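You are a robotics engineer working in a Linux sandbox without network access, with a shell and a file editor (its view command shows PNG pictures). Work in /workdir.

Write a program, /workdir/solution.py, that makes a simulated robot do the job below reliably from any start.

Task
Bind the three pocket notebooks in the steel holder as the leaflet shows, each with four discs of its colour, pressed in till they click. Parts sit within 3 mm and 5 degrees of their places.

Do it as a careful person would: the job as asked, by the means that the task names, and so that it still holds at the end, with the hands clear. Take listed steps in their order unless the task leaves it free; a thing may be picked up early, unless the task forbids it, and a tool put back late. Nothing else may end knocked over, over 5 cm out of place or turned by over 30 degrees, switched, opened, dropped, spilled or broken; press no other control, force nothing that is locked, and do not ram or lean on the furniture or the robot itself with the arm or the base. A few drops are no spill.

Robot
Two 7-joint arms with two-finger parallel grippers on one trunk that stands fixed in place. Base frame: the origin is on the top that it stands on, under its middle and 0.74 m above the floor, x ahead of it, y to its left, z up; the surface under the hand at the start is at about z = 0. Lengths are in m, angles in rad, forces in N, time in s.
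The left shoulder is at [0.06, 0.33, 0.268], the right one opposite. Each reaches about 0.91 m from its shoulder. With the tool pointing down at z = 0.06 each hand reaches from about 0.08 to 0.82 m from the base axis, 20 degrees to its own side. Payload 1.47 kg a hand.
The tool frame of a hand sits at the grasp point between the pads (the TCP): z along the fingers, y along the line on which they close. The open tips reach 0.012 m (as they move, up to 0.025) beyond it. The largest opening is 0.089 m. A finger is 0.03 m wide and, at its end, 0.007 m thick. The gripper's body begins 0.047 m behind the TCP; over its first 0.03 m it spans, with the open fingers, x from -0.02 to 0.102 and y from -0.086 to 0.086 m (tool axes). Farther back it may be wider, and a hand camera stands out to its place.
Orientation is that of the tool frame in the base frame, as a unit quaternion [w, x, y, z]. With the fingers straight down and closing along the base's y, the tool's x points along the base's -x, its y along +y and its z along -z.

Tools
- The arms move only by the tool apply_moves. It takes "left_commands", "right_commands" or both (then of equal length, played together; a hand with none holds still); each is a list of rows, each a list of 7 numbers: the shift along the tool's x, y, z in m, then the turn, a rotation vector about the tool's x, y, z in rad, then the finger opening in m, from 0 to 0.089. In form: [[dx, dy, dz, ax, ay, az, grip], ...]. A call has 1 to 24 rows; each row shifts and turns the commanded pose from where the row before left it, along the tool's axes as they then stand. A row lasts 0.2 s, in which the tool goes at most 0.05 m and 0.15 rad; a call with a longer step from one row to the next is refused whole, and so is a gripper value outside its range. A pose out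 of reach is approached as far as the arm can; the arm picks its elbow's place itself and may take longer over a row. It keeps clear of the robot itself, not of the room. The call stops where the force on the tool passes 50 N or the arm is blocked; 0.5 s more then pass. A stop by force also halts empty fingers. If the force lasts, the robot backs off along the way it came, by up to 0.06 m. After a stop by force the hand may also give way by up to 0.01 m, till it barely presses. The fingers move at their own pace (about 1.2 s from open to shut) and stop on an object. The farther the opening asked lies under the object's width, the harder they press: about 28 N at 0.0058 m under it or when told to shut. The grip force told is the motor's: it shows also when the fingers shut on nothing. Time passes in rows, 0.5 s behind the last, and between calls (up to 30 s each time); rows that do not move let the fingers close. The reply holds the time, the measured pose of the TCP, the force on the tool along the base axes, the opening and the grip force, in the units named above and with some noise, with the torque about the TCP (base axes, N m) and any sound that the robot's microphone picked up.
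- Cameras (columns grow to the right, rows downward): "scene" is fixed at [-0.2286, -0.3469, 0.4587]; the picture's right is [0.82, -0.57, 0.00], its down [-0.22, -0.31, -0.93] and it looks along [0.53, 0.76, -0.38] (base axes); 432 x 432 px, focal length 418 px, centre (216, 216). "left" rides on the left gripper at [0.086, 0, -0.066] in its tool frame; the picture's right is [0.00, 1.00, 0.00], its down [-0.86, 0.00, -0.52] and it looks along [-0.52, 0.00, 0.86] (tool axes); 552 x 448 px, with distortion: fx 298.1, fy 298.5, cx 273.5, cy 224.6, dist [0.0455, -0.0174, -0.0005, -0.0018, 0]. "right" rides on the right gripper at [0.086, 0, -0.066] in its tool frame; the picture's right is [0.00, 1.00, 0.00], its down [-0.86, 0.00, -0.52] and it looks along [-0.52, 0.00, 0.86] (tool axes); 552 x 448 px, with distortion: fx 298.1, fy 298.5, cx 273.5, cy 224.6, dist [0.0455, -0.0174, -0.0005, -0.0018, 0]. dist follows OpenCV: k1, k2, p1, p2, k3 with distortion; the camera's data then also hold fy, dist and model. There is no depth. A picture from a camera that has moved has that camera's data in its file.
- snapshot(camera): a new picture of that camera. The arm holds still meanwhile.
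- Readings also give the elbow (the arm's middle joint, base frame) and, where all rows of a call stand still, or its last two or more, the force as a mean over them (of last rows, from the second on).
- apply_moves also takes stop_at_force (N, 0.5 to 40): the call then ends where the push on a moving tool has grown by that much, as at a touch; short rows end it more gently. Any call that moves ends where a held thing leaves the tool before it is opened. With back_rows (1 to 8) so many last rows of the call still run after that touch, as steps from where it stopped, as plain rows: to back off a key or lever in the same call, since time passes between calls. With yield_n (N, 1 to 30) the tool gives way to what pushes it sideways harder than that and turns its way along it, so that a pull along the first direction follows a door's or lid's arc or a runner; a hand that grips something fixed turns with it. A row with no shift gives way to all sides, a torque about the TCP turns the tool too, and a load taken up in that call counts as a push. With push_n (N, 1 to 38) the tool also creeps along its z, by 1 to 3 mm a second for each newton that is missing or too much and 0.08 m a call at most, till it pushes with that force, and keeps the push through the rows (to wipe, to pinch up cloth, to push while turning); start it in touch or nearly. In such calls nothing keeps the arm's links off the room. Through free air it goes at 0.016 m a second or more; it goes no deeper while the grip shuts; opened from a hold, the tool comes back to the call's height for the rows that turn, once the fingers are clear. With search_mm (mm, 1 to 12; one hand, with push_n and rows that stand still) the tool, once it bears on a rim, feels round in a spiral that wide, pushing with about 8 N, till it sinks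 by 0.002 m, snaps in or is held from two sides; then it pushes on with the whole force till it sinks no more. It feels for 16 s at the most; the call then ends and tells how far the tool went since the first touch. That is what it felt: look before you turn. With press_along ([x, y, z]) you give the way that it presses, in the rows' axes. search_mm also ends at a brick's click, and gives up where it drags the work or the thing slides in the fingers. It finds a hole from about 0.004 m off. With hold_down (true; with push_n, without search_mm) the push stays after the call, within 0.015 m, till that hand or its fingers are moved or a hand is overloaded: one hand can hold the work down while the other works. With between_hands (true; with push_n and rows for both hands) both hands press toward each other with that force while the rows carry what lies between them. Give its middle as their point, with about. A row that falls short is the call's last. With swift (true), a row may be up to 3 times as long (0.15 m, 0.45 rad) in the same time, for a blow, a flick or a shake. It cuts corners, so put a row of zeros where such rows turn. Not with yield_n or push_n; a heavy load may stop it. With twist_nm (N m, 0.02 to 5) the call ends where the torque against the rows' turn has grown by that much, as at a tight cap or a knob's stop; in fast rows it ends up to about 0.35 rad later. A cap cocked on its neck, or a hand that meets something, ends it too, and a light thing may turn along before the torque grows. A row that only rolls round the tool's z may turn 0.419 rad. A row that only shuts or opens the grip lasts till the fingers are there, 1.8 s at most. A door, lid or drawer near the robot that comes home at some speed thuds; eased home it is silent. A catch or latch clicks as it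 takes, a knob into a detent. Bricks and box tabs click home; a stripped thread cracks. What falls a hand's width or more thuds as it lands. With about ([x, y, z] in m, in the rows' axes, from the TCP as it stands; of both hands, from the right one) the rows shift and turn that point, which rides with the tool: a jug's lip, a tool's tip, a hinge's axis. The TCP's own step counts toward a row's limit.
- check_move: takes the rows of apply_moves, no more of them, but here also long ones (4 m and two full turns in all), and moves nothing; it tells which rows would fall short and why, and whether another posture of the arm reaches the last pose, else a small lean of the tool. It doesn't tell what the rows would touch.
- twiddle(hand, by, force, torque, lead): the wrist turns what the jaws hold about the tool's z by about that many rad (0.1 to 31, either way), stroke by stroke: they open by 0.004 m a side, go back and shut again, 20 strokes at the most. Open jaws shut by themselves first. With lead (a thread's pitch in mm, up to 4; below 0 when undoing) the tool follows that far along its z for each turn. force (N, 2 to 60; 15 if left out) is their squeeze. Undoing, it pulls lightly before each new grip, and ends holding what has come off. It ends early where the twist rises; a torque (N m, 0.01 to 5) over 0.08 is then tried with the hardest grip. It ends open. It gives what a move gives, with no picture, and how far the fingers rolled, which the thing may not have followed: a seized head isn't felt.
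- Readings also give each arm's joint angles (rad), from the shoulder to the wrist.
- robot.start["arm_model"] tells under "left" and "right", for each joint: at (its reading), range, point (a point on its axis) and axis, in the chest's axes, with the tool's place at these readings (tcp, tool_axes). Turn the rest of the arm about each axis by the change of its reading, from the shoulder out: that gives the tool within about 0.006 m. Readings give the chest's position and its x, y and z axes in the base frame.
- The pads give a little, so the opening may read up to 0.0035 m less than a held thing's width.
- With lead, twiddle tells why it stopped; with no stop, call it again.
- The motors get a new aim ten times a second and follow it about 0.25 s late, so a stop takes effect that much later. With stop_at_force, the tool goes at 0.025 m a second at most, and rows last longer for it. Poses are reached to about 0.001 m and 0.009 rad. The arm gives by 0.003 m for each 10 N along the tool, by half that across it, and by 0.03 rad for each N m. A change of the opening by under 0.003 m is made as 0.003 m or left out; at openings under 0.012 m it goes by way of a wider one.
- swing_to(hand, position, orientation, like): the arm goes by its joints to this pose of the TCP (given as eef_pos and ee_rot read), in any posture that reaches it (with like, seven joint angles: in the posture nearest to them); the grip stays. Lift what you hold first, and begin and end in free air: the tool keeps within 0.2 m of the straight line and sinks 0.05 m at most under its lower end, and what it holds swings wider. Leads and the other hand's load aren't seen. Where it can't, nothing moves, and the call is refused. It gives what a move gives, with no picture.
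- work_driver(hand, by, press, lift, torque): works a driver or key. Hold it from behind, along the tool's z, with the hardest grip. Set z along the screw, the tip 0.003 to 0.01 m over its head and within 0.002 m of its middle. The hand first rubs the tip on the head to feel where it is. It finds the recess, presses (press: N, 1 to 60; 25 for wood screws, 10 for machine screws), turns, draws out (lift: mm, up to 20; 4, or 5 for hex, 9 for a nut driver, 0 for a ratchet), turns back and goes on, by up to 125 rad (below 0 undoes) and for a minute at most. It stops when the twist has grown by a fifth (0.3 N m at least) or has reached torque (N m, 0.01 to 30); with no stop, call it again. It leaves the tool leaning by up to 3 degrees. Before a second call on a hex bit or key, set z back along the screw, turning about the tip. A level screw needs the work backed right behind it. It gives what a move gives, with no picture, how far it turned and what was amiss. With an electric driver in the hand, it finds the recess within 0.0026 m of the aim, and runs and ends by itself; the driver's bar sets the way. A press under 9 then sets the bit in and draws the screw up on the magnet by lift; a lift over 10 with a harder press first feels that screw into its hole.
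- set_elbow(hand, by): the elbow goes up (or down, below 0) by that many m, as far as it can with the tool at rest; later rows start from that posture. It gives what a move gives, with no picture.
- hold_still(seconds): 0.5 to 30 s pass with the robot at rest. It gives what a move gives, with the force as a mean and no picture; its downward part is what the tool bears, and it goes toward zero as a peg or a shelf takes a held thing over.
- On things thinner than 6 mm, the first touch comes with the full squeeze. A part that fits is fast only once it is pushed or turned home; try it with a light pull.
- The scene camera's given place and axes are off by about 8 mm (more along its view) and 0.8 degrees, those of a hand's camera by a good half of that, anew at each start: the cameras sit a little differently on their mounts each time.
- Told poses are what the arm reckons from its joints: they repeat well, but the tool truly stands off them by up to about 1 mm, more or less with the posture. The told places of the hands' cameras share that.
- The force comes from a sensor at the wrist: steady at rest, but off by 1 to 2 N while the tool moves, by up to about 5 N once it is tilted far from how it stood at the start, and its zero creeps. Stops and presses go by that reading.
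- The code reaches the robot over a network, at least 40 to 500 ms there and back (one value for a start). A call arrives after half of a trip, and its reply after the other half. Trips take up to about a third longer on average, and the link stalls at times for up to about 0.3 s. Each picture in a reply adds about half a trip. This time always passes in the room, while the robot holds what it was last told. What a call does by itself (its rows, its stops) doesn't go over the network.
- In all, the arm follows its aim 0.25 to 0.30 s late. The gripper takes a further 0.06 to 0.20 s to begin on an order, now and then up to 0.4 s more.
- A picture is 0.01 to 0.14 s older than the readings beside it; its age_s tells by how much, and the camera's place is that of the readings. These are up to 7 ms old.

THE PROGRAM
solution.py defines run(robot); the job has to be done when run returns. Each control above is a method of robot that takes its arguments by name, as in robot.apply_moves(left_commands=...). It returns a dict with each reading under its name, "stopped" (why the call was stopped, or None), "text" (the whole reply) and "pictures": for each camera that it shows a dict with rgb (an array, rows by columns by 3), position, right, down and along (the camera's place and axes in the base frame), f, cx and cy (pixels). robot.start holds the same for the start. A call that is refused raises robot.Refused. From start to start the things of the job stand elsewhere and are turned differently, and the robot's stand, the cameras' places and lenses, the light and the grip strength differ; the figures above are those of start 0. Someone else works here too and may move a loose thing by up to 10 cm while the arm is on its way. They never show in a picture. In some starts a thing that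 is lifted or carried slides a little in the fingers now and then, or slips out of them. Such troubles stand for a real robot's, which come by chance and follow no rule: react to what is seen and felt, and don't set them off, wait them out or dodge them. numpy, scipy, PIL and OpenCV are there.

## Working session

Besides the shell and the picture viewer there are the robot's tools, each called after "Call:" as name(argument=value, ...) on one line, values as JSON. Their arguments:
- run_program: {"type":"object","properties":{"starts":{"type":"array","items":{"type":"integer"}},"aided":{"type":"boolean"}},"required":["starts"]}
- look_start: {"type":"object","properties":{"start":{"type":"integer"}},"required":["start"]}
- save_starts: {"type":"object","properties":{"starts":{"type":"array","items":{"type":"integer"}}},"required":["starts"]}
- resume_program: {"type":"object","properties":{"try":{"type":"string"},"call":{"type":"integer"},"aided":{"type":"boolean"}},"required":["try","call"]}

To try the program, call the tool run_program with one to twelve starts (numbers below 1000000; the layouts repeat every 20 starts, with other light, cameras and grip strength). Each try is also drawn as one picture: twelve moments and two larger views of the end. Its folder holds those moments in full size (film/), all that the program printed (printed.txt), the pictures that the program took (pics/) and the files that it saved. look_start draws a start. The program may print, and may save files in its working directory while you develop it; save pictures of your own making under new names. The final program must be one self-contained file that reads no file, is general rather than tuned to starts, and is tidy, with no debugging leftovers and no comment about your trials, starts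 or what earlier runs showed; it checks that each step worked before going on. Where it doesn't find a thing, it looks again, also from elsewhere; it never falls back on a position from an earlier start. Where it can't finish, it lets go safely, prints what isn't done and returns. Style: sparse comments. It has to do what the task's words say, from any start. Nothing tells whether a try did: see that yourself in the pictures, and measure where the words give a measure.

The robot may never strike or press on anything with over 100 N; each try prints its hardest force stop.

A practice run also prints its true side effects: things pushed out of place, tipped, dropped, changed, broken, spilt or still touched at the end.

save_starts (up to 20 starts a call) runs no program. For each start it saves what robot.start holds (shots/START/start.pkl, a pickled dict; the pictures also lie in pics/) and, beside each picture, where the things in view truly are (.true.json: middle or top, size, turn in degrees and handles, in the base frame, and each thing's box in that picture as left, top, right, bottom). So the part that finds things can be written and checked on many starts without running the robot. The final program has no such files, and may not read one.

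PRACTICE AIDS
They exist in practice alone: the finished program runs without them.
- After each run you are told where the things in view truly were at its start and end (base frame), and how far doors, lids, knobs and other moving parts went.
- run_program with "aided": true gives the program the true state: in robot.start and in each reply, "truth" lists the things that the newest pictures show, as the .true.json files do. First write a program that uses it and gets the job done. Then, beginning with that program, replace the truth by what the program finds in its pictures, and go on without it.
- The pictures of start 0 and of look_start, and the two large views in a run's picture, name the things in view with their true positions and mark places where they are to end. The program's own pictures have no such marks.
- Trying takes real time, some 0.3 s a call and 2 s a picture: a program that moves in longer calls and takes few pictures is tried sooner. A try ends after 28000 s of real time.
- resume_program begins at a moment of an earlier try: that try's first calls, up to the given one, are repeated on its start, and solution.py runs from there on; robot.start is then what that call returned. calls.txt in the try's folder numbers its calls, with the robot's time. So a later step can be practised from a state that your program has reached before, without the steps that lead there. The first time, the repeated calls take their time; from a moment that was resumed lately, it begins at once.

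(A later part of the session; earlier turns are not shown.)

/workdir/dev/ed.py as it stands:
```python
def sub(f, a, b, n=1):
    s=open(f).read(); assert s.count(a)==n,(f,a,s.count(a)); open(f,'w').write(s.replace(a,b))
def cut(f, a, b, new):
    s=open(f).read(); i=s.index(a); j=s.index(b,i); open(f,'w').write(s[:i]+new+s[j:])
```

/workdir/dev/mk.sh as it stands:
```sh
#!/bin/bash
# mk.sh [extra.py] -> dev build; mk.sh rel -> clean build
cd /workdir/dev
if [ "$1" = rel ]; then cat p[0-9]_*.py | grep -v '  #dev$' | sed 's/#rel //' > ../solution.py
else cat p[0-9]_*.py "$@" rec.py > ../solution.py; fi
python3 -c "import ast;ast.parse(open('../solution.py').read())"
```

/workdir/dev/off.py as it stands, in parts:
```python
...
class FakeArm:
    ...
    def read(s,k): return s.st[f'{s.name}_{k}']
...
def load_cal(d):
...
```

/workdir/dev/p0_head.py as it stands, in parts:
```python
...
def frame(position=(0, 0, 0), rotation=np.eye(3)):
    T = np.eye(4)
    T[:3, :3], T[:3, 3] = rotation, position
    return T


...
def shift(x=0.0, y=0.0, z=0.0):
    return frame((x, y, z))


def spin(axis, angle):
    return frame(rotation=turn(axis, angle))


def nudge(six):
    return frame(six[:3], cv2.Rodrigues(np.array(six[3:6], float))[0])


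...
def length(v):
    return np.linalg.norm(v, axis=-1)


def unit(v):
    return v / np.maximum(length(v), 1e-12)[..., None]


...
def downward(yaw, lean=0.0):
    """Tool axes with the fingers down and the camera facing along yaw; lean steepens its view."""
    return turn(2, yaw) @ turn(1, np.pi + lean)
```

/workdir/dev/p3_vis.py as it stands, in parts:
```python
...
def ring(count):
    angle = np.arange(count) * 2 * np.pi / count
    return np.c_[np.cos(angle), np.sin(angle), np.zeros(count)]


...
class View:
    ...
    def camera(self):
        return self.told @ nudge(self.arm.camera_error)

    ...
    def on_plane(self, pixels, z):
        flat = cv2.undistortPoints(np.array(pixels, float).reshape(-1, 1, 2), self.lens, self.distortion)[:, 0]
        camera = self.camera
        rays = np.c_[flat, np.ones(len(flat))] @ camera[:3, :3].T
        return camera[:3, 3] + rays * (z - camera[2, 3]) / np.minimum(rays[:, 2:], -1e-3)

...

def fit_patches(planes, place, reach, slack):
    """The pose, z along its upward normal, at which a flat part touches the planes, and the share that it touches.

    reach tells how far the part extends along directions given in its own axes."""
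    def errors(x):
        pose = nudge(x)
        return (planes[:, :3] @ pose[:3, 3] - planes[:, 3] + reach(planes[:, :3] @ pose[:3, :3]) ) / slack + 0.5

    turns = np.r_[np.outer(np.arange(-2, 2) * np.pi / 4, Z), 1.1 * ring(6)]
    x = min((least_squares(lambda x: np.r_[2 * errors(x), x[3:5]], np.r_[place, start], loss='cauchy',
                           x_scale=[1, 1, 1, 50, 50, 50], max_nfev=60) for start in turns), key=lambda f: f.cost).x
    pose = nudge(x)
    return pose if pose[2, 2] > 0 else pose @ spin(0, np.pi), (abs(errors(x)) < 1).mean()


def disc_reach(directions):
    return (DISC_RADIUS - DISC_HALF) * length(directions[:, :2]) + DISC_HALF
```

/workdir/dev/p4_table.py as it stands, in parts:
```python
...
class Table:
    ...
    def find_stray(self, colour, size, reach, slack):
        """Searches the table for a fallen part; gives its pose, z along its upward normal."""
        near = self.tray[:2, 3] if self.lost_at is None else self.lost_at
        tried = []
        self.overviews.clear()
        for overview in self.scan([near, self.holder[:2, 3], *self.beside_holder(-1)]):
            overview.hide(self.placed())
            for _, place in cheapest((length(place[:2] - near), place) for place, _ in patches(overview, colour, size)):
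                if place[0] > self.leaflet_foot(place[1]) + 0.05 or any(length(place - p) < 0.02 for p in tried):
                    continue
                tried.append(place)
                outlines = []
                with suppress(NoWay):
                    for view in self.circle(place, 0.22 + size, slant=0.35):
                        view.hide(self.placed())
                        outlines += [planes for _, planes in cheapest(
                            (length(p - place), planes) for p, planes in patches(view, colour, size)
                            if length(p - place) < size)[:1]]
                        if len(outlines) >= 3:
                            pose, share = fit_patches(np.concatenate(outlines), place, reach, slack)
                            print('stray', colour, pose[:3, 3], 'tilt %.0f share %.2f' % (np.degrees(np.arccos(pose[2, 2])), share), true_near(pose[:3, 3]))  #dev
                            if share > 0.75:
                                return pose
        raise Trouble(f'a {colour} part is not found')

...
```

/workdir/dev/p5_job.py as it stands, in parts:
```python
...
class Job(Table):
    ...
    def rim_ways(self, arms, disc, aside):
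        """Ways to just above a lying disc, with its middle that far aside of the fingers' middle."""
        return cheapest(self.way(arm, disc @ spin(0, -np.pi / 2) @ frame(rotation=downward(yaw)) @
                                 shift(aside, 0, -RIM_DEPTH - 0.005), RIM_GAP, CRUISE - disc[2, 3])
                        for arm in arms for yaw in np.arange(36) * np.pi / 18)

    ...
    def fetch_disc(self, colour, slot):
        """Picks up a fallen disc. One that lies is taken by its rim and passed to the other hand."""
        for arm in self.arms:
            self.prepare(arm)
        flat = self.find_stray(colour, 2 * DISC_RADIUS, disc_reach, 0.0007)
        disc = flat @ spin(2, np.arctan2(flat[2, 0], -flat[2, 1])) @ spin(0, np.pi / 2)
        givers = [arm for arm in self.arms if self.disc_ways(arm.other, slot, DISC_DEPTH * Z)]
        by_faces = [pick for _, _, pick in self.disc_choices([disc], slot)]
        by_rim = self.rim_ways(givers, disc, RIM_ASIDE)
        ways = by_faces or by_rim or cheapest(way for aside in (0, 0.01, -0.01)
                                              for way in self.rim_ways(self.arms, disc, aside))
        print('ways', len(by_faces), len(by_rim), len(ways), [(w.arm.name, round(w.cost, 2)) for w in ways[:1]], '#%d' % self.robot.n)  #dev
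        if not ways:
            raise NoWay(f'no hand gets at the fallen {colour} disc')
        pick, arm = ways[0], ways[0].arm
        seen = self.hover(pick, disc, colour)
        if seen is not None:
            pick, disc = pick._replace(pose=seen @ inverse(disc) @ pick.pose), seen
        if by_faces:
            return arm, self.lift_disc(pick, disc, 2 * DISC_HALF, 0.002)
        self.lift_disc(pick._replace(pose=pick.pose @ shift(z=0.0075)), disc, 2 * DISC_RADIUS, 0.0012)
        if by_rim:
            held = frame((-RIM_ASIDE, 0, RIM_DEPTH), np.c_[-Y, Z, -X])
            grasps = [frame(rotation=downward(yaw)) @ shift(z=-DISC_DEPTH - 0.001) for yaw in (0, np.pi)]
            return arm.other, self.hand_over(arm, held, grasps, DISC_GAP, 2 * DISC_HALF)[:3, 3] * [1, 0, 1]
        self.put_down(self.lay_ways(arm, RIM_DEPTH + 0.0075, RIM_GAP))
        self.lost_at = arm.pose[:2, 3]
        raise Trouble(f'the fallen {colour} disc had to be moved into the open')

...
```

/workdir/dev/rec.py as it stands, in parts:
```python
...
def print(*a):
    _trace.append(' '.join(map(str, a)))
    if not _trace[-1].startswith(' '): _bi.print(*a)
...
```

```bash
cd /workdir/dev; cat t9.py off.py rec.py x_fetch.py ed.py pic.py; diff /tmp/p3.bak p3_vis.py; ls /workdir/runs | tail -30
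```

```text
exec(open('/workdir/dev/off.py').read())
vs,arms,log,holder=load_cal('/workdir/runs/018_start10')
T={'y1':('yellow',[0.34,0.145,0.003]),'b1':('blue',[0.423,-0.026,0.003]),'b2':('blue',[0.412,0.145,0.003]),'r1':('red',[0.348,0.007,0.022]),'r2':('red',[0.375,0.099,0.022]),
   'rs':('red',[0.252,0.066,0.026]),'buf':('red',[0.347,-0.11,0.02]),'nut':('yellow',[0.407,-0.11,0.017])}
sel=[v for v in vs if 82<v.n<256 and v.opening>.08 and v.camera[2,3]<.3]
rows=[]
for k,(c,p) in T.items():
    p=np.array(p); ok=[]; row=[]
    for v in sel:
        if length(v.camera[:3,3]-p)>.33: continue
        m=[x for x in patches(v,c,.028) if length(x[0]-p)<.025]
        u=v.project(p).round().astype(int)
        if m: ok.append((v,m[0]))
        if 25<u[0]<525 and 25<u[1]<420 and len(row)<8 and v.free[u[1],u[0]]:
            s=np.s_[u[1]-25:u[1]+25,u[0]-25:u[0]+25]
            row+=[v.rgb[s][:,:,::-1],np.uint8(255*(v.chroma[c]/np.maximum(v.brightness,cv2.dilate(v.chroma[c],None,iterations=2))/.6).clip(0,1)[s])[...,None].repeat(3,2)]
    rows.append(np.hstack(row+[np.zeros((50,50,3),np.uint8)]*(8-len(row))))
    out=[]
    for i in range(len(ok)-2):
        P,sh=fit_patches(np.concatenate([m[1] for _,m in ok[i:i+3]]),ok[i][1][0],disc_reach,.0007)
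        out.append('dz%.0f t%.0f s%.2f'%((P[2,3]-p[2])*1e3,np.degrees(np.arccos(P[2,2])),sh))
    print(k,len(ok),' | '.join(out[:9]))
cv2.imwrite('/workdir/tmp/m.png',cv2.resize(np.vstack(rows),None,fx=2.5,fy=2.5))
import os,glob,json,pickle,time,sys
D=os.path.dirname(os.path.abspath(__file__))+'/'
exec(''.join(open(f).read() for f in sorted(glob.glob(D+'p[0-9]_*.py'))))
np.set_printoptions(precision=4,suppress=True,linewidth=190)
def dbg(*a): print('   ',*a)
class FakeArm:
    mount=Arm.mount
    def __init__(s,n): s.name=n; s.mounts=[]; s.camera_error=np.zeros(6)
    def read(s,k): return s.st[f'{s.name}_{k}']
    pose=Arm.pose
def load_run(d):
    """views of a run, in order, with .n (call), .rgb, .st (last reading), .truth"""
    log=pickle.load(open(d+'/log.pkl','rb')); arms={h:FakeArm(h) for h in HANDS}; st=log[0][2]; out=[]
    files=sorted((f for f in glob.glob(d+'/pics/*.png') if '/000_' not in f),key=lambda f:int(os.path.basename(f).split('_')[0]))
    files=files[-sum(l[0]=='snapshot' for l in log):]
    for n,(name,k,r) in enumerate(log):
        if isinstance(r,dict) and 'clock' in r: st=r
        if name=='snapshot':
            f=files.pop(0)
            if k['camera']=='scene': continue
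            a=arms[k['camera']]; a.st=st; p=dict(r['pictures'][k['camera']]); p['rgb']=cv2.imread(f)[:,:,::-1].copy()
            a.mounts.append(inverse(a.pose)@frame(p['position'],np.array([p['right'],p['down'],p['along']]).T))
            v=View(p,a); v.rgb=p['rgb']; v.n=n; v.st=st; v.file=f; v.truth=r.get('truth'); out.append(v)
    return out,arms,log
def draw(v,items,sc=2,mask=True):
    im=cv2.resize(v.rgb[:,:,::-1],None,fx=sc,fy=sc,interpolation=cv2.INTER_CUBIC)
    if mask:
        c,_=cv2.findContours(cv2.resize(v.free,None,fx=sc,fy=sc).round().astype(np.uint8),cv2.RETR_LIST,cv2.CHAIN_APPROX_SIMPLE); cv2.drawContours(im,c,-1,(255,0,255),1)
    for P in items:
        for u in v.project(P): cv2.circle(im,tuple(int(x) for x in ((u+.5)*sc-.5).round()),1,(0,255,0),-1)
    return im
import re
def load_cal(d):
    vs,arms,log=load_run(d); fing=list(HANDS); holder=None
    for l in open(d+'/trace.txt'):
        b=re.findall(r'\[(.*?)\]',l)
        if l.startswith('    fingers') and fing: arms[fing.pop(0)].camera_error=np.array(b[0].split(),float)
        if l.startswith('    calibrated'):
            arms[l.split()[1]].camera_error=np.array(b[0].split(),float); holder=frame(np.array(b[1].split(),float),turn(2,float(l.split()[-1])))
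    for v in vs: v.hide()
    return vs,arms,log,holder

import pickle as _pk, time as _tm
import builtins as _bi
_trace = []
def print(*a):
    _trace.append(' '.join(map(str, a)))
    if not _trace[-1].startswith(' '): _bi.print(*a)
def dbg(*a): print('   ', *a)
_truth = []
def true_near(p, r=0.015):
    return [(t['name'][:4], t['centre'], t.get('yaw'), t.get('tilt')) for t in _truth if 'centre' in t and np.linalg.norm(np.subtract(t['centre'], p)) < r]
def odd_things():
    ok = {'bind': (.026, .088, .087), 'pock': (.049, .045)}
    return [(t['name'][:4], t['centre'], t.get('yaw'), t.get('tilt')) for t in _truth if 'centre' in t and t['name'][:4] in ok and min(abs(t['centre'][2] - z) for z in ok[t['name'][:4]]) > .0015]
class _Rec:
    def __init__(s, r):
        s._r = r; s.start = r.start; s.Refused = r.Refused; s.log = [('start', {}, r.start)]; s.last = r.start; s.n = 0
    def __getattr__(s, name):
        def call(**k):
            t = _tm.time(); s.n += 1
            try: r = getattr(s._r, name)(**k)
            except s.Refused as e:
                print('  #%d %s REFUSED %s %s' % (s.n, name, e, k)); s.log.append((name, k, str(e))); raise
            s.log.append((name, k, r)); _truth[:] = r.get('truth') or _truth
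            h = k.get('hand') or ('left' if 'left_commands' in k else 'right')
            if 'clock' in r:
                extra = {a: b for a, b in r.items() if not a.startswith(('left', 'right', 'chest', 'clock', 'text', 'truth', 'pictures', 'arm_model', 'stopped in', 'head')) and b}
                if 'stopped' in extra: extra['stopped'] = extra['stopped'].split(';')[0].replace('the force on the tool changed by as much as was asked', 'touch')
                print('  #%d %s %s t%.0f' % (s.n, name[:5], h[0], r['clock']), len(k.get(h + '_commands', [])), {a: b for a, b in k.items() if a not in (h + '_commands', 'hand', 'position', 'orientation', 'like')} or '',
                      r[h + '_eef_pos'], 'F', r[h + '_force'], 'op', r[h + '_opening'], r[h + '_finger_force'],
                      ('q %s dq %.2f' % (np.round(r[h + '_joint angles'], 2).tolist(), abs(np.array(r[h + '_joint angles']) - k['like']).max()) if 'like' in k else ''), extra or '')
            else: print('  #%d %s %s' % (s.n, name, k.get('camera', r['text'])))
            return r
        return call
_run = run
def run(robot):
    r = _Rec(robot)
    np.set_printoptions(precision=4, suppress=True, linewidth=200)
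    try: _run(r)
    finally:
        open('trace.txt', 'w').write('\n'.join(_trace) + '\n')
        _pk.dump([(n, k, {**x, 'pictures': {c: {a: b for a, b in p.items() if a != 'rgb'} for c, p in x['pictures'].items()}} if isinstance(x, dict) else x) for n, k, x in r.log], open('log.pkl', 'wb'))


def run(robot):
    job = Job(robot)
    job.standing = set(COLOURS)
    try:
        job.survey_holder(); job.survey_discs()
        for place in job.open_slots():
            print('--', place, '#%d' % robot.n)
            for k in range(2):
                try:
                    job.fit_disc(*place); break
                except Trouble as t:
                    print('trouble', t); job.free_hands()
                    if 'not found' in str(t) or 'no hand' in str(t): break
    except Trouble as t: print('T', t)
def sub(f, a, b, n=1):
    s=open(f).read(); assert s.count(a)==n,(f,a,s.count(a)); open(f,'w').write(s.replace(a,b))
def cut(f, a, b, new):
    s=open(f).read(); i=s.index(a); j=s.index(b,i); open(f,'w').write(s[:i]+new+s[j:])
# pic.py run call... -> file names of the snapshots taken at (or last before) those calls
import sys,pickle,glob,os
d='/workdir/runs/'+sys.argv[1]; log=pickle.load(open(d+'/log.pkl','rb'))
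files=sorted((f for f in glob.glob(d+'/pics/*.png') if '/000_' not in f),key=lambda f:int(os.path.basename(f).split('_')[0]))
ns=[n for n,l in enumerate(log) if l[0]=='snapshot']; files=files[-len(ns):]
print(' '.join(files[max(i for i,n in enumerate(ns) if n<=int(c))] for c in sys.argv[2:]))
347c347
<     fine = cv2.resize(chroma - 0.3 * np.maximum(view.brightness, cv2.dilate(chroma, None, iterations=2)), None, fx=3, fy=3)
---
>     fine = cv2.resize(chroma - np.maximum(0.3 * view.brightness, 0.2 * cv2.dilate(chroma, None, iterations=3)), None, fx=3, fy=3)
366c366
<         return (planes[:, :3] @ pose[:3, 3] - planes[:, 3] + reach(planes[:, :3] @ pose[:3, :3]) + x[6]) / slack
---
>         return (planes[:, :3] @ pose[:3, 3] - planes[:, 3] + reach(planes[:, :3] @ pose[:3, :3]) ) / slack + 0.5
369,370c369,370
<     x = min((least_squares(lambda x: np.r_[2 * errors(x), x[3:5], x[6] / slack], np.r_[place, start, 0], loss='cauchy',
<                            x_scale=[1, 1, 1, 50, 50, 50, 1], max_nfev=60) for start in turns), key=lambda f: f.cost).x
---
>     x = min((least_squares(lambda x: np.r_[2 * errors(x), x[3:5]], np.r_[place, start], loss='cauchy',
>                            x_scale=[1, 1, 1, 50, 50, 50], max_nfev=60) for start in turns), key=lambda f: f.cost).x
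372c372
<     return pose if pose[2, 2] > 0 else pose @ spin(0, np.pi), (abs(errors(x)) < 1).mean() * (abs(x[6]) < 2 * slack)
---
>     return pose if pose[2, 2] > 0 else pose @ spin(0, np.pi), (abs(errors(x)) < 1).mean()
009_start6
010_start6
011_start0
011_start17
011_start18
011_start19
011_start4
011_start9
012_start17
013_start1
013_start12
013_start19
013_start2
013_start4
013_start9
014_start19
014_start3
014_start4
014_start5
014_start7
014_start8
015_start10
015_start11
015_start13
016_start14
016_start15
016_start16
016_start18
017_start0
018_start10
```

```bash
cd /workdir/dev; time python3 t9.py
```

```text
y1 19 dz1 t5 s0.90 | dz1 t5 s0.95 | dz1 t5 s0.89 | dz2 t8 s0.89 | dz1 t6 s0.82 | dz1 t2 s0.79 | dz1 t2 s0.70 | dz2 t4 s0.72 | dz3 t10 s0.72
b1 6 dz0 t14 s0.62 | dz0 t11 s0.59 | dz1 t9 s0.74 | dz-0 t10 s0.86
b2 16 dz1 t9 s0.85 | dz1 t11 s0.85 | dz1 t10 s0.88 | dz1 t12 s0.88 | dz1 t7 s0.93 | dz1 t7 s0.93 | dz2 t7 s0.81 | dz1 t9 s0.77 | dz1 t8 s0.85
r1 13 dz1 t5 s0.80 | dz2 t5 s0.82 | dz2 t5 s0.79 | dz1 t4 s0.78 | dz1 t4 s0.90 | dz0 t4 s0.93 | dz0 t6 s1.00 | dz0 t6 s0.81 | dz5 t74 s0.62
r2 17 dz1 t2 s0.86 | dz1 t3 s0.96 | dz1 t5 s0.76 | dz2 t2 s0.86 | dz2 t7 s0.89 | dz1 t3 s0.78 | dz1 t6 s0.78 | dz0 t5 s0.72 | dz1 t6 s0.69
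rs 6 dz2 t89 s0.68 | dz1 t89 s0.68 | dz4 t90 s0.68 | dz4 t89 s0.62
buf 8 dz-1 t51 s0.53 | dz-0 t53 s0.51 | dz-0 t52 s0.54 | dz-1 t48 s0.65 | dz-1 t51 s0.52 | dz-0 t56 s0.51
nut 0 
real	0m10.050s
user	0m8.898s
sys	0m1.258s
```

View /workdir/tmp/m.png

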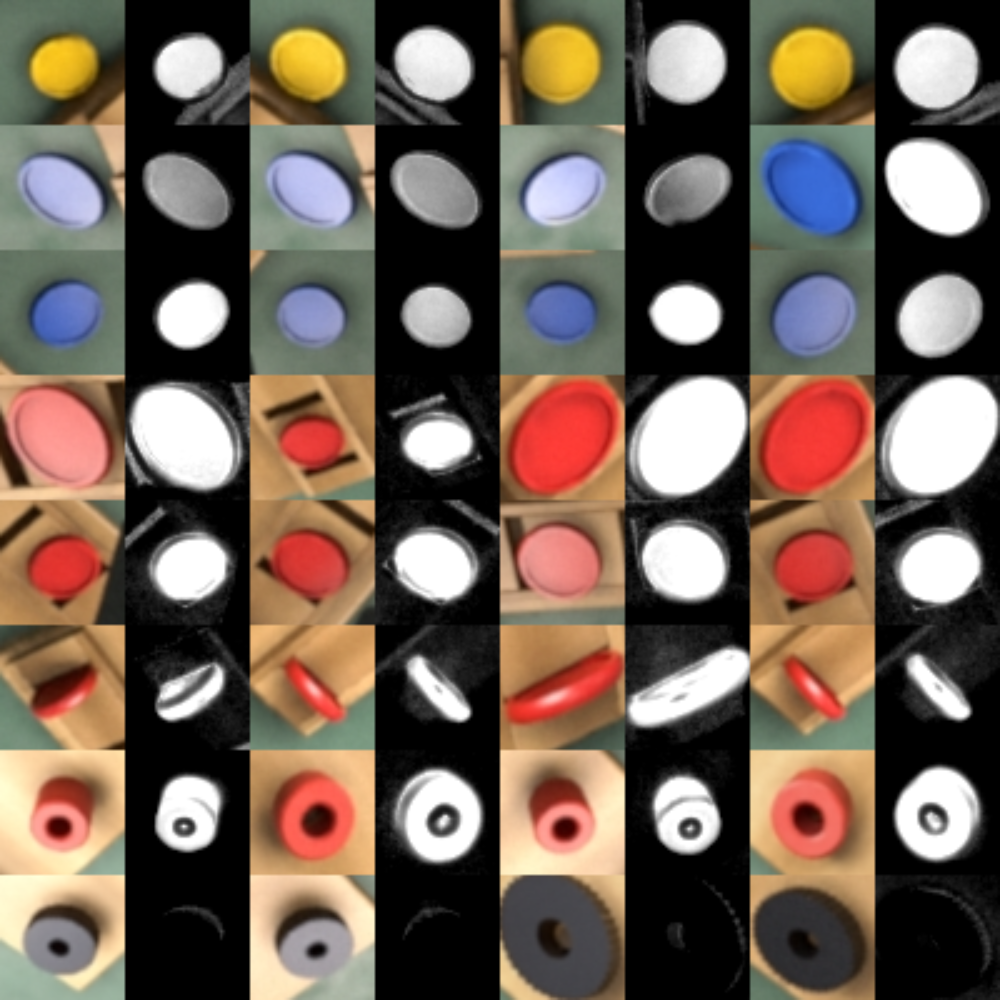

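```bash
cd /workdir/dev; cat > t10.py <<'EOF'
exec(open('/workdir/dev/off.py').read())
vs,arms,log,holder=load_cal('/workdir/runs/018_start10')
T={'y1':('yellow',[0.34,0.145,0.0025]),'b1':('blue',[0.423,-0.026,0.0025]),'b2':('blue',[0.412,0.145,0.0025]),'r1':('red',[0.348,0.007,0.0215]),'r2':('red',[0.375,0.099,0.0215]),
   'rs':('red',[0.252,0.066,0.026]),'buf':('red',[0.347,-0.11,0.02])}
sel=[v for v in vs if 82<v.n<256 and v.opening>.08 and v.camera[2,3]<.3]
def mk(field):
  def patches(view, colour, size):
    fine = cv2.resize(field(view,colour), None, fx=3, fy=3)
    eye = view.camera[:3, 3]
    for contour in cv2.findContours(np.uint8(fine > 0), cv2.RETR_EXTERNAL, cv2.CHAIN_APPROX_SIMPLE)[0]:
        hull = view.on_plane((cv2.convexHull(contour) - 1) / 3, 0.015)
        middle, radius = cv2.minEnclosingCircle(np.float32(hull[:, :2]))
        if len(hull) > 5 and 0.7 < 2 * radius / size < 1.35:
            planes = unit(np.cross(hull - eye, np.roll(hull, 1, axis=0) - eye))
            planes *= np.sign(planes @ (eye - hull.mean(0)))[:, None]
            walk = np.cumsum(length(hull - np.roll(hull, 1, axis=0)))
            planes = planes[np.searchsorted(walk, walk[-1] * np.arange(40) / 40)]
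            yield np.array([*middle, 0.015]), np.c_[planes, planes @ eye]
  return patches
def fitp(planes, place, reach, slack):
    def errors(x):
        pose = nudge(x)
        return (planes[:, :3] @ pose[:3, 3] - planes[:, 3] + reach(planes[:, :3] @ pose[:3, :3]) + x[6]) / slack
    turns = np.r_[[0*Z], 1.1 * ring(6)]
    x = min((least_squares(lambda x: np.r_[2 * errors(x), x[3:5], x[6] / slack], np.r_[place, start, 0], loss='cauchy',
                           x_scale=[1, 1, 1, 50, 50, 50, 1], max_nfev=60) for start in turns), key=lambda f: f.cost).x
    pose = nudge(x)
    return pose if pose[2, 2] > 0 else pose @ spin(0, np.pi), (abs(errors(x)) < 1).mean(), x[6]
def gam(v,c):
    r,g,b=np.moveaxis(cv2.GaussianBlur(np.float32(v.rgb),(0,0),.6),2,0); top=np.maximum(np.maximum(r,g),b)+12
    return {'red':np.minimum(r-1.6*g+.6*b,r-b)/top-.28,'yellow':np.minimum(2*g-r-b,r-b)/top-.28,'blue':(b-g)/top-.1}[c]
V={'kinds.5':lambda v,c:v.kinds[c]*v.free-.5,'kinds.2':lambda v,c:v.kinds[c]*v.free-.2,'gam':lambda v,c:np.where(v.free>0,gam(v,c),-1)}
for name,f in V.items():
  print(name); patches=mk(f)
  for k,(c,p) in T.items():
    p=np.array(p); ok=[]
    for v in sel:
        if length(v.camera[:3,3]-p)>.3: continue
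        m=[x for x in patches(v,c,.028) if length(x[0]-p)<.025]
        if m: ok.append((v,m[0]))
    out=[]
    for i in range(len(ok)-2):
        P,sh,bias=fitp(np.concatenate([m[1] for _,m in ok[i:i+3]]),ok[i][1][0],disc_reach,.0007)
        out.append('z%.0f t%.0f s%.2f b%.1f'%((P[2,3]-p[2])*1e3,np.degrees(np.arccos(P[2,2])),sh,bias*1e3))
    print(' ',k,len(ok),'|'.join(out[:7]))
EOF
python3 t10.py
```

```text
kinds.5
  y1 13 z3 t18 s0.75 b0.5|z4 t17 s0.85 b0.7|z3 t17 s0.81 b0.8|z4 t14 s0.65 b0.5|z1 t6 s0.65 b0.8|z3 t13 s0.72 b0.2|z1 t2 s0.73 b0.8
  b1 1 
  b2 13 z1 t4 s0.82 b-0.1|z1 t4 s0.85 b-0.1|z1 t3 s1.00 b-0.1|z1 t3 s0.85 b-0.1|z1 t4 s0.76 b-0.1|z1 t4 s0.78 b-0.1|z1 t4 s0.77 b0.1
  r1 9 z-1 t6 s0.95 b-0.0|z-1 t6 s0.88 b0.0|z-1 t3 s0.82 b0.1|z0 t5 s0.80 b-0.1|z-0 t4 s0.75 b0.0|z-1 t6 s0.71 b-0.1|z-7 t40 s0.58 b-0.2
  r2 12 z0 t9 s0.70 b0.2|z1 t4 s0.89 b0.4|z0 t3 s0.99 b0.4|z1 t1 s0.89 b0.4|z-0 t10 s0.69 b0.2|z2 t3 s0.75 b0.2|z0 t8 s0.69 b0.1
  rs 9 z3 t87 s0.82 b-0.5|z-1 t88 s0.98 b-0.3|z3 t87 s0.81 b-0.5|z4 t87 s0.88 b-0.5|z4 t87 s0.71 b-0.5|z4 t88 s0.69 b-0.3|z3 t88 s0.71 b-0.3
  buf 8 z-0 t37 s0.68 b-2.0|z1 t31 s0.62 b-1.8|z1 t38 s0.69 b-1.7|z5 t32 s0.76 b-2.0|z3 t24 s0.54 b-2.5|z-0 t45 s0.55 b-1.4
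kinds.2
  y1 14 z3 t17 s0.72 b0.9|z4 t15 s0.78 b1.1|z4 t14 s0.71 b0.9|z-5 t40 s0.56 b0.8|z3 t8 s0.64 b0.7|z1 t7 s0.72 b1.4|z4 t17 s0.73 b1.1
  b1 1 
  b2 13 z1 t2 s0.87 b0.2|z1 t5 s0.87 b0.2|z1 t3 s1.00 b0.3|z1 t2 s0.83 b0.3|z1 t1 s0.77 b-0.0|z1 t4 s0.78 b0.2|z1 t3 s0.77 b0.4
  r1 9 z-0 t5 s0.92 b0.3|z-1 t4 s0.88 b0.4|z-1 t2 s0.87 b0.5|z0 t3 s0.86 b0.3|z-0 t3 s0.78 b0.4|z-0 t6 s0.76 b0.3|z-1 t5 s0.68 b-0.1
  r2 12 z0 t10 s0.80 b0.7|z1 t3 s0.87 b0.8|z0 t4 s1.00 b0.8|z1 t3 s0.83 b0.8|z0 t8 s0.76 b0.6|z1 t5 s0.80 b0.6|z0 t5 s0.73 b0.5
  rs 9 z3 t88 s0.82 b-0.1|z-0 t88 s0.94 b0.1|z3 t87 s0.80 b-0.1|z4 t87 s0.91 b-0.0|z4 t88 s0.67 b-0.1|z4 t88 s0.65 b0.0|z3 t88 s0.71 b0.1
  buf 8 z0 t35 s0.68 b-1.4|z2 t28 s0.54 b-1.5|z3 t31 s0.80 b-1.8|z5 t32 s0.77 b-1.6|z3 t25 s0.54 b-2.0|z-1 t41 s0.60 b-1.6
gam
  y1 13 z3 t18 s0.75 b0.6|z5 t18 s0.80 b0.7|z3 t17 s0.82 b0.8|z5 t19 s0.75 b0.9|z1 t5 s0.68 b0.8|z3 t13 s0.72 b0.2|z1 t2 s0.76 b0.8
  b1 1 
  b2 13 z1 t2 s1.00 b0.3|z2 t4 s0.97 b0.4|z1 t4 s1.00 b0.4|z1 t4 s0.85 b0.4|z1 t0 s0.82 b0.3|z2 t0 s0.93 b0.4|z1 t1 s0.85 b0.5
  r1 9 z-0 t5 s0.94 b0.2|z-1 t5 s0.91 b0.2|z-1 t3 s0.85 b0.3|z0 t4 s0.88 b0.1|z-0 t4 s0.73 b0.3|z-0 t6 s0.73 b0.1|z-7 t44 s0.56 b0.8
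  r2 12 z0 t8 s0.72 b0.4|z1 t3 s0.91 b0.6|z0 t4 s1.00 b0.6|z1 t2 s0.89 b0.6|z0 t9 s0.74 b0.4|z1 t4 s0.80 b0.4|z1 t3 s0.71 b0.4
  rs 9 z3 t87 s0.78 b-0.3|z-1 t88 s0.98 b-0.1|z3 t87 s0.79 b-0.3|z4 t87 s0.89 b-0.2|z4 t87 s0.72 b-0.3|z4 t88 s0.70 b-0.1|z3 t88 s0.68 b-0.1
  buf 8 z0 t34 s0.66 b-1.6|z2 t25 s0.58 b-1.6|z3 t30 s0.78 b-2.0|z5 t32 s0.77 b-1.8|z3 t24 s0.55 b-2.3|z-0 t47 s0.58 b-1.1
```

```bash
cd /workdir/dev; python3 - <<'EOF'
s=open('t10.py').read()
i=s.index("V={"); j=s.index("for name,f in V")
s=s[:i]+'''def ch(a,b,it):
    def f(v,c):
        chroma = cv2.GaussianBlur(v.chroma[c], (0, 0), 0.6) * v.free
        return chroma - np.maximum(a * v.brightness, b * cv2.dilate(chroma, None, iterations=it))
    return f
V={'.3 .2':ch(.3,.2,3),'.25 .1':ch(.25,.1,4),'.2 .12':ch(.2,.12,6)}
'''+s[j:].replace('>.3:','>.33:')
open('t10.py','w').write(s)
EOF
python3 t10.py
```

```text
.3 .2
  y1 19 z2 t2 s0.95 b0.1|z2 t1 s1.00 b0.1|z2 t3 s0.92 b0.1|z3 t4 s0.93 b0.1|z2 t2 s0.97 b0.0|z2 t2 s0.86 b0.1|z2 t0 s0.71 b0.2
  b1 6 z0 t5 s0.70 b-0.7|z1 t7 s0.80 b-0.2|z1 t6 s0.81 b-0.1|z1 t7 s0.88 b-0.1
  b2 16 z2 t4 s0.93 b-0.1|z2 t6 s0.93 b-0.3|z2 t5 s0.97 b-0.0|z2 t6 s0.95 b0.0|z2 t4 s1.00 b0.0|z2 t4 s1.00 b0.0|z2 t4 s0.88 b0.1
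  r1 13 z2 t6 s0.80 b0.3|z3 t5 s0.85 b0.3|z3 t5 s0.79 b0.3|z2 t4 s0.78 b0.3|z1 t5 s0.92 b0.6|z1 t5 s0.88 b0.5|z1 t6 s0.99 b0.6
  r2 17 z1 t6 s0.93 b0.8|z1 t6 s0.97 b0.7|z2 t6 s0.79 b0.6|z2 t2 s0.91 b0.5|z2 t7 s0.96 b0.6|z1 t4 s0.83 b0.6|z1 t4 s0.82 b0.5
  rs 6 z-2 t76 s0.75 b-2.5|z-3 t75 s0.72 b-2.6|z-2 t74 s0.70 b-2.6|z-2 t74 s0.62 b-2.6
  buf 8 z1 t38 s0.69 b-1.0|z2 t36 s0.68 b-1.1|z1 t37 s0.72 b-1.2|z6 t34 s0.74 b-1.4|z5 t18 s0.60 b-2.5|z0 t46 s0.62 b-0.6
.25 .1
  y1 20 z2 t2 s0.95 b0.6|z2 t2 s1.00 b0.6|z2 t3 s0.92 b0.6|z3 t5 s0.95 b0.5|z10 t23 s0.51 b1.8|z3 t8 s0.58 b0.4|z11 t22 s0.43 b-6.3
  b1 6 z0 t6 s0.79 b-0.2|z1 t6 s0.84 b0.1|z1 t5 s0.84 b0.2|z1 t6 s0.93 b0.1
  b2 17 z1 t5 s0.98 b0.3|z2 t5 s0.98 b0.1|z2 t3 s1.00 b0.3|z2 t5 s1.00 b0.3|z2 t3 s1.00 b0.3|z2 t4 s0.85 b0.4|z2 t3 s0.85 b0.3
  r1 13 z1 t6 s0.77 b0.5|z2 t1 s0.81 b0.7|z3 t1 s0.76 b0.6|z2 t6 s0.74 b0.5|z1 t2 s0.79 b0.9|z0 t1 s0.87 b0.7|z0 t5 s0.95 b0.9
  r2 17 z1 t4 s0.94 b1.0|z1 t4 s0.97 b1.0|z1 t6 s0.78 b1.0|z2 t2 s0.93 b0.9|z1 t3 s1.00 b0.9|z1 t3 s0.90 b0.9|z1 t5 s0.82 b0.8
  rs 6 z3 t88 s0.91 b0.2|z3 t88 s0.88 b0.3|z4 t88 s0.71 b0.3|z-6 t43 s0.62 b-7.7
  buf 8 z1 t36 s0.67 b-0.9|z3 t26 s0.59 b-1.2|z4 t32 s0.83 b-1.5|z5 t33 s0.78 b-1.3|z3 t27 s0.56 b-1.6|z0 t46 s0.61 b-0.4
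.2 .12
  y1 20 z33 t54 s0.62 b-3.0|z14 t39 s0.62 b-12.8|z2 t6 s0.61 b0.4|z14 t6 s0.52 b-0.2|z10 t22 s0.57 b1.8|z23 t46 s0.68 b-1.5|z15 t46 s0.85 b-12.5
  b1 6 z1 t6 s0.79 b-0.0|z1 t5 s0.85 b0.1|z1 t4 s0.86 b0.1|z1 t5 s0.96 b0.1
  b2 17 z2 t4 s1.00 b0.2|z2 t4 s0.98 b0.1|z2 t3 s0.97 b0.2|z2 t5 s1.00 b0.3|z2 t3 s1.00 b0.3|z2 t4 s0.85 b0.3|z2 t3 s0.84 b0.2
  r1 13 z2 t5 s0.77 b0.6|z3 t5 s0.82 b0.7|z3 t6 s0.78 b0.6|z2 t3 s0.75 b0.7|z1 t5 s0.92 b1.1|z1 t2 s0.57 b0.6|z0 t5 s0.67 b1.0
  r2 17 z1 t4 s0.95 b1.1|z1 t4 s0.97 b1.0|z1 t4 s0.82 b1.0|z2 t1 s0.93 b0.9|z2 t5 s0.98 b0.9|z1 t4 s0.87 b0.9|z1 t5 s0.88 b0.8
  rs 6 z6 t83 s0.84 b-0.5|z6 t84 s0.78 b-0.3|z3 t89 s0.53 b0.6|z-2 t90 s0.78 b0.8
  buf 8 z2 t38 s0.66 b-1.1|z6 t12 s0.66 b-2.2|z3 t38 s0.73 b-1.0|z6 t34 s0.74 b-1.2|z6 t12 s0.68 b-2.4|z-0 t47 s0.60 b-0.1
```

```bash
cd /workdir/dev; sed -i "s/^V=.*/V={'.3 .1':ch(.3,.1,3),'.33 0':ch(.33,.0,3)}/" t10.py; python3 t10.py
```

```text
.3 .1
  y1 20 z1 t2 s0.97 b0.6|z2 t3 s0.99 b0.6|z2 t4 s0.89 b0.6|z3 t8 s0.91 b0.5|z2 t1 s0.90 b0.5|z2 t3 s0.84 b0.5|z2 t2 s0.72 b0.6
  b1 6 z1 t81 s0.73 b-0.8|z1 t6 s0.77 b-0.0|z1 t5 s0.82 b0.1|z1 t6 s0.93 b0.0
  b2 16 z1 t4 s0.91 b0.2|z1 t6 s0.92 b0.0|z2 t4 s0.97 b0.2|z2 t6 s0.97 b0.3|z2 t3 s1.00 b0.3|z2 t3 s1.00 b0.3|z2 t3 s0.89 b0.3
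  r1 12 z3 t13 s0.50 b1.8|z1 t2 s0.82 b0.7|z1 t2 s0.79 b0.7|z3 t14 s0.51 b1.8|z1 t6 s0.53 b0.9|z4 t9 s0.65 b1.4|z0 t4 s0.88 b0.7
  r2 17 z0 t4 s0.93 b0.9|z0 t4 s0.97 b0.8|z1 t6 s0.78 b0.8|z2 t1 s0.91 b0.8|z1 t2 s0.99 b0.8|z1 t3 s0.88 b0.7|z1 t3 s0.86 b0.7
  rs 6 z3 t87 s0.88 b0.1|z3 t87 s0.86 b0.1|z4 t88 s0.71 b0.0|z-9 t32 s0.65 b-7.3
  buf 8 z1 t34 s0.72 b-1.0|z3 t24 s0.63 b-1.4|z3 t33 s0.80 b-1.6|z5 t33 s0.76 b-1.3|z3 t27 s0.56 b-1.7|z0 t46 s0.62 b-0.6
.33 0
  y1 20 z1 t4 s0.97 b0.8|z2 t5 s0.97 b0.7|z2 t6 s0.88 b0.8|z3 t11 s0.93 b0.6|z2 t5 s0.88 b0.6|z2 t5 s0.82 b0.7|z2 t2 s0.68 b0.7
  b1 6 z-1 t2 s0.78 b-0.6|z1 t6 s0.76 b-0.1|z1 t4 s0.82 b0.0|z0 t5 s0.93 b-0.0
  b2 16 z1 t3 s0.85 b0.1|z1 t5 s0.89 b-0.0|z1 t3 s0.96 b0.1|z2 t4 s0.88 b0.2|z2 t1 s1.00 b0.3|z2 t1 s1.00 b0.3|z2 t2 s0.86 b0.3
  r1 9 z1 t6 s0.72 b0.3|z0 t56 s0.85 b0.5|z-0 t3 s0.97 b0.6|z-1 t3 s0.97 b0.6|z0 t4 s0.89 b0.6|z-0 t4 s0.75 b0.5|z-0 t5 s0.65 b0.4
  r2 17 z0 t4 s0.93 b0.9|z0 t4 s0.93 b0.9|z1 t7 s0.84 b0.9|z1 t4 s0.93 b1.0|z1 t4 s0.97 b0.9|z1 t3 s0.84 b0.8|z1 t4 s0.82 b0.8
  rs 7 z3 t88 s0.82 b0.1|z3 t88 s0.82 b-0.0|z3 t87 s0.88 b0.0|z4 t88 s0.74 b-0.0|z-9 t32 s0.67 b-7.3
  buf 8 z2 t32 s0.67 b-1.5|z3 t24 s0.65 b-1.5|z3 t31 s0.79 b-1.7|z5 t32 s0.77 b-1.4|z3 t26 s0.57 b-1.9|z0 t45 s0.60 b-0.7
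```

```bash
cd /workdir/dev; python3 - <<'EOF'
from ed import *
cut('p3_vis.py','def fit_patches','def disc_reach','''def fit_patches(planes, place, reach, slack):
    """The pose, z along its upward normal, at which a flat part touches the planes, and the share that it touches.

    reach tells how far the part extends along directions given in its own axes."""
    def errors(x):
        pose, fringe = nudge(x), x[6]
        return (planes[:, :3] @ pose[:3, 3] - planes[:, 3] + reach(planes[:, :3] @ pose[:3, :3])) / slack + fringe

    turns = np.r_[np.outer(np.arange(-2, 2) * np.pi / 4, Z), 1.1 * ring(6)]
    x = min((least_squares(lambda x: np.r_[2 * errors(x), x[3:5], x[6]], np.r_[place, start, 0], loss='cauchy',
                           x_scale=[1, 1, 1, 50, 50, 50, 1000], max_nfev=60) for start in turns), key=lambda f: f.cost).x
    pose = nudge(x)
    return pose if pose[2, 2] > 0 else pose @ spin(0, np.pi), (abs(errors(x)) < 1).mean() * (-1.2 < x[6] < 2)


''')
sub('p3_vis.py','''    fine = cv2.resize(chroma - np.maximum(0.3 * view.brightness, 0.2 * cv2.dilate(chroma, None, iterations=3)), None, fx=3, fy=3)
''','''    least = np.maximum(0.3 * view.brightness, 0.18 * cv2.dilate(chroma, None, iterations=3))
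    fine = cv2.resize(chroma - least, None, fx=3, fy=3)
''')
sub('p4_table.py','if share > 0.75:\n                                return pose','if share > 0.8 - 0.12 * (len(outlines) - 3):\n                                return pose')
sub('p5_job.py','frame(rotation=downward(yaw)) @\n                                 shift(aside','frame(rotation=downward(yaw, 3 * aside)) @\n                                 shift(aside')
sub('p5_job.py','''        disc = flat @ spin(2''','''        if flat[2, 2] > np.cos(0.21):
            flat = frame(flat[:3, 3])
        disc = flat @ spin(2''')
sub('p5_job.py','pick.pose @ shift(z=0.0075)), disc','pick.pose @ shift(z=0.0085)), disc')
EOF
./mk.sh; grep -n "0.008" p5_job.py
```

```text
77:        if length((arm.pose - way.pose)[:3, 3]) > 0.008:
213:            if self.push_down(arm, goal, 4, 0.002) < 0.008:
261:        seen, score = find_disc(pick.arm.look(), disc, colour, 0.008)
311:        self.lift_disc(pick._replace(pose=pick.pose @ shift(z=0.0085)), disc, 2 * DISC_RADIUS, 0.0012)
```

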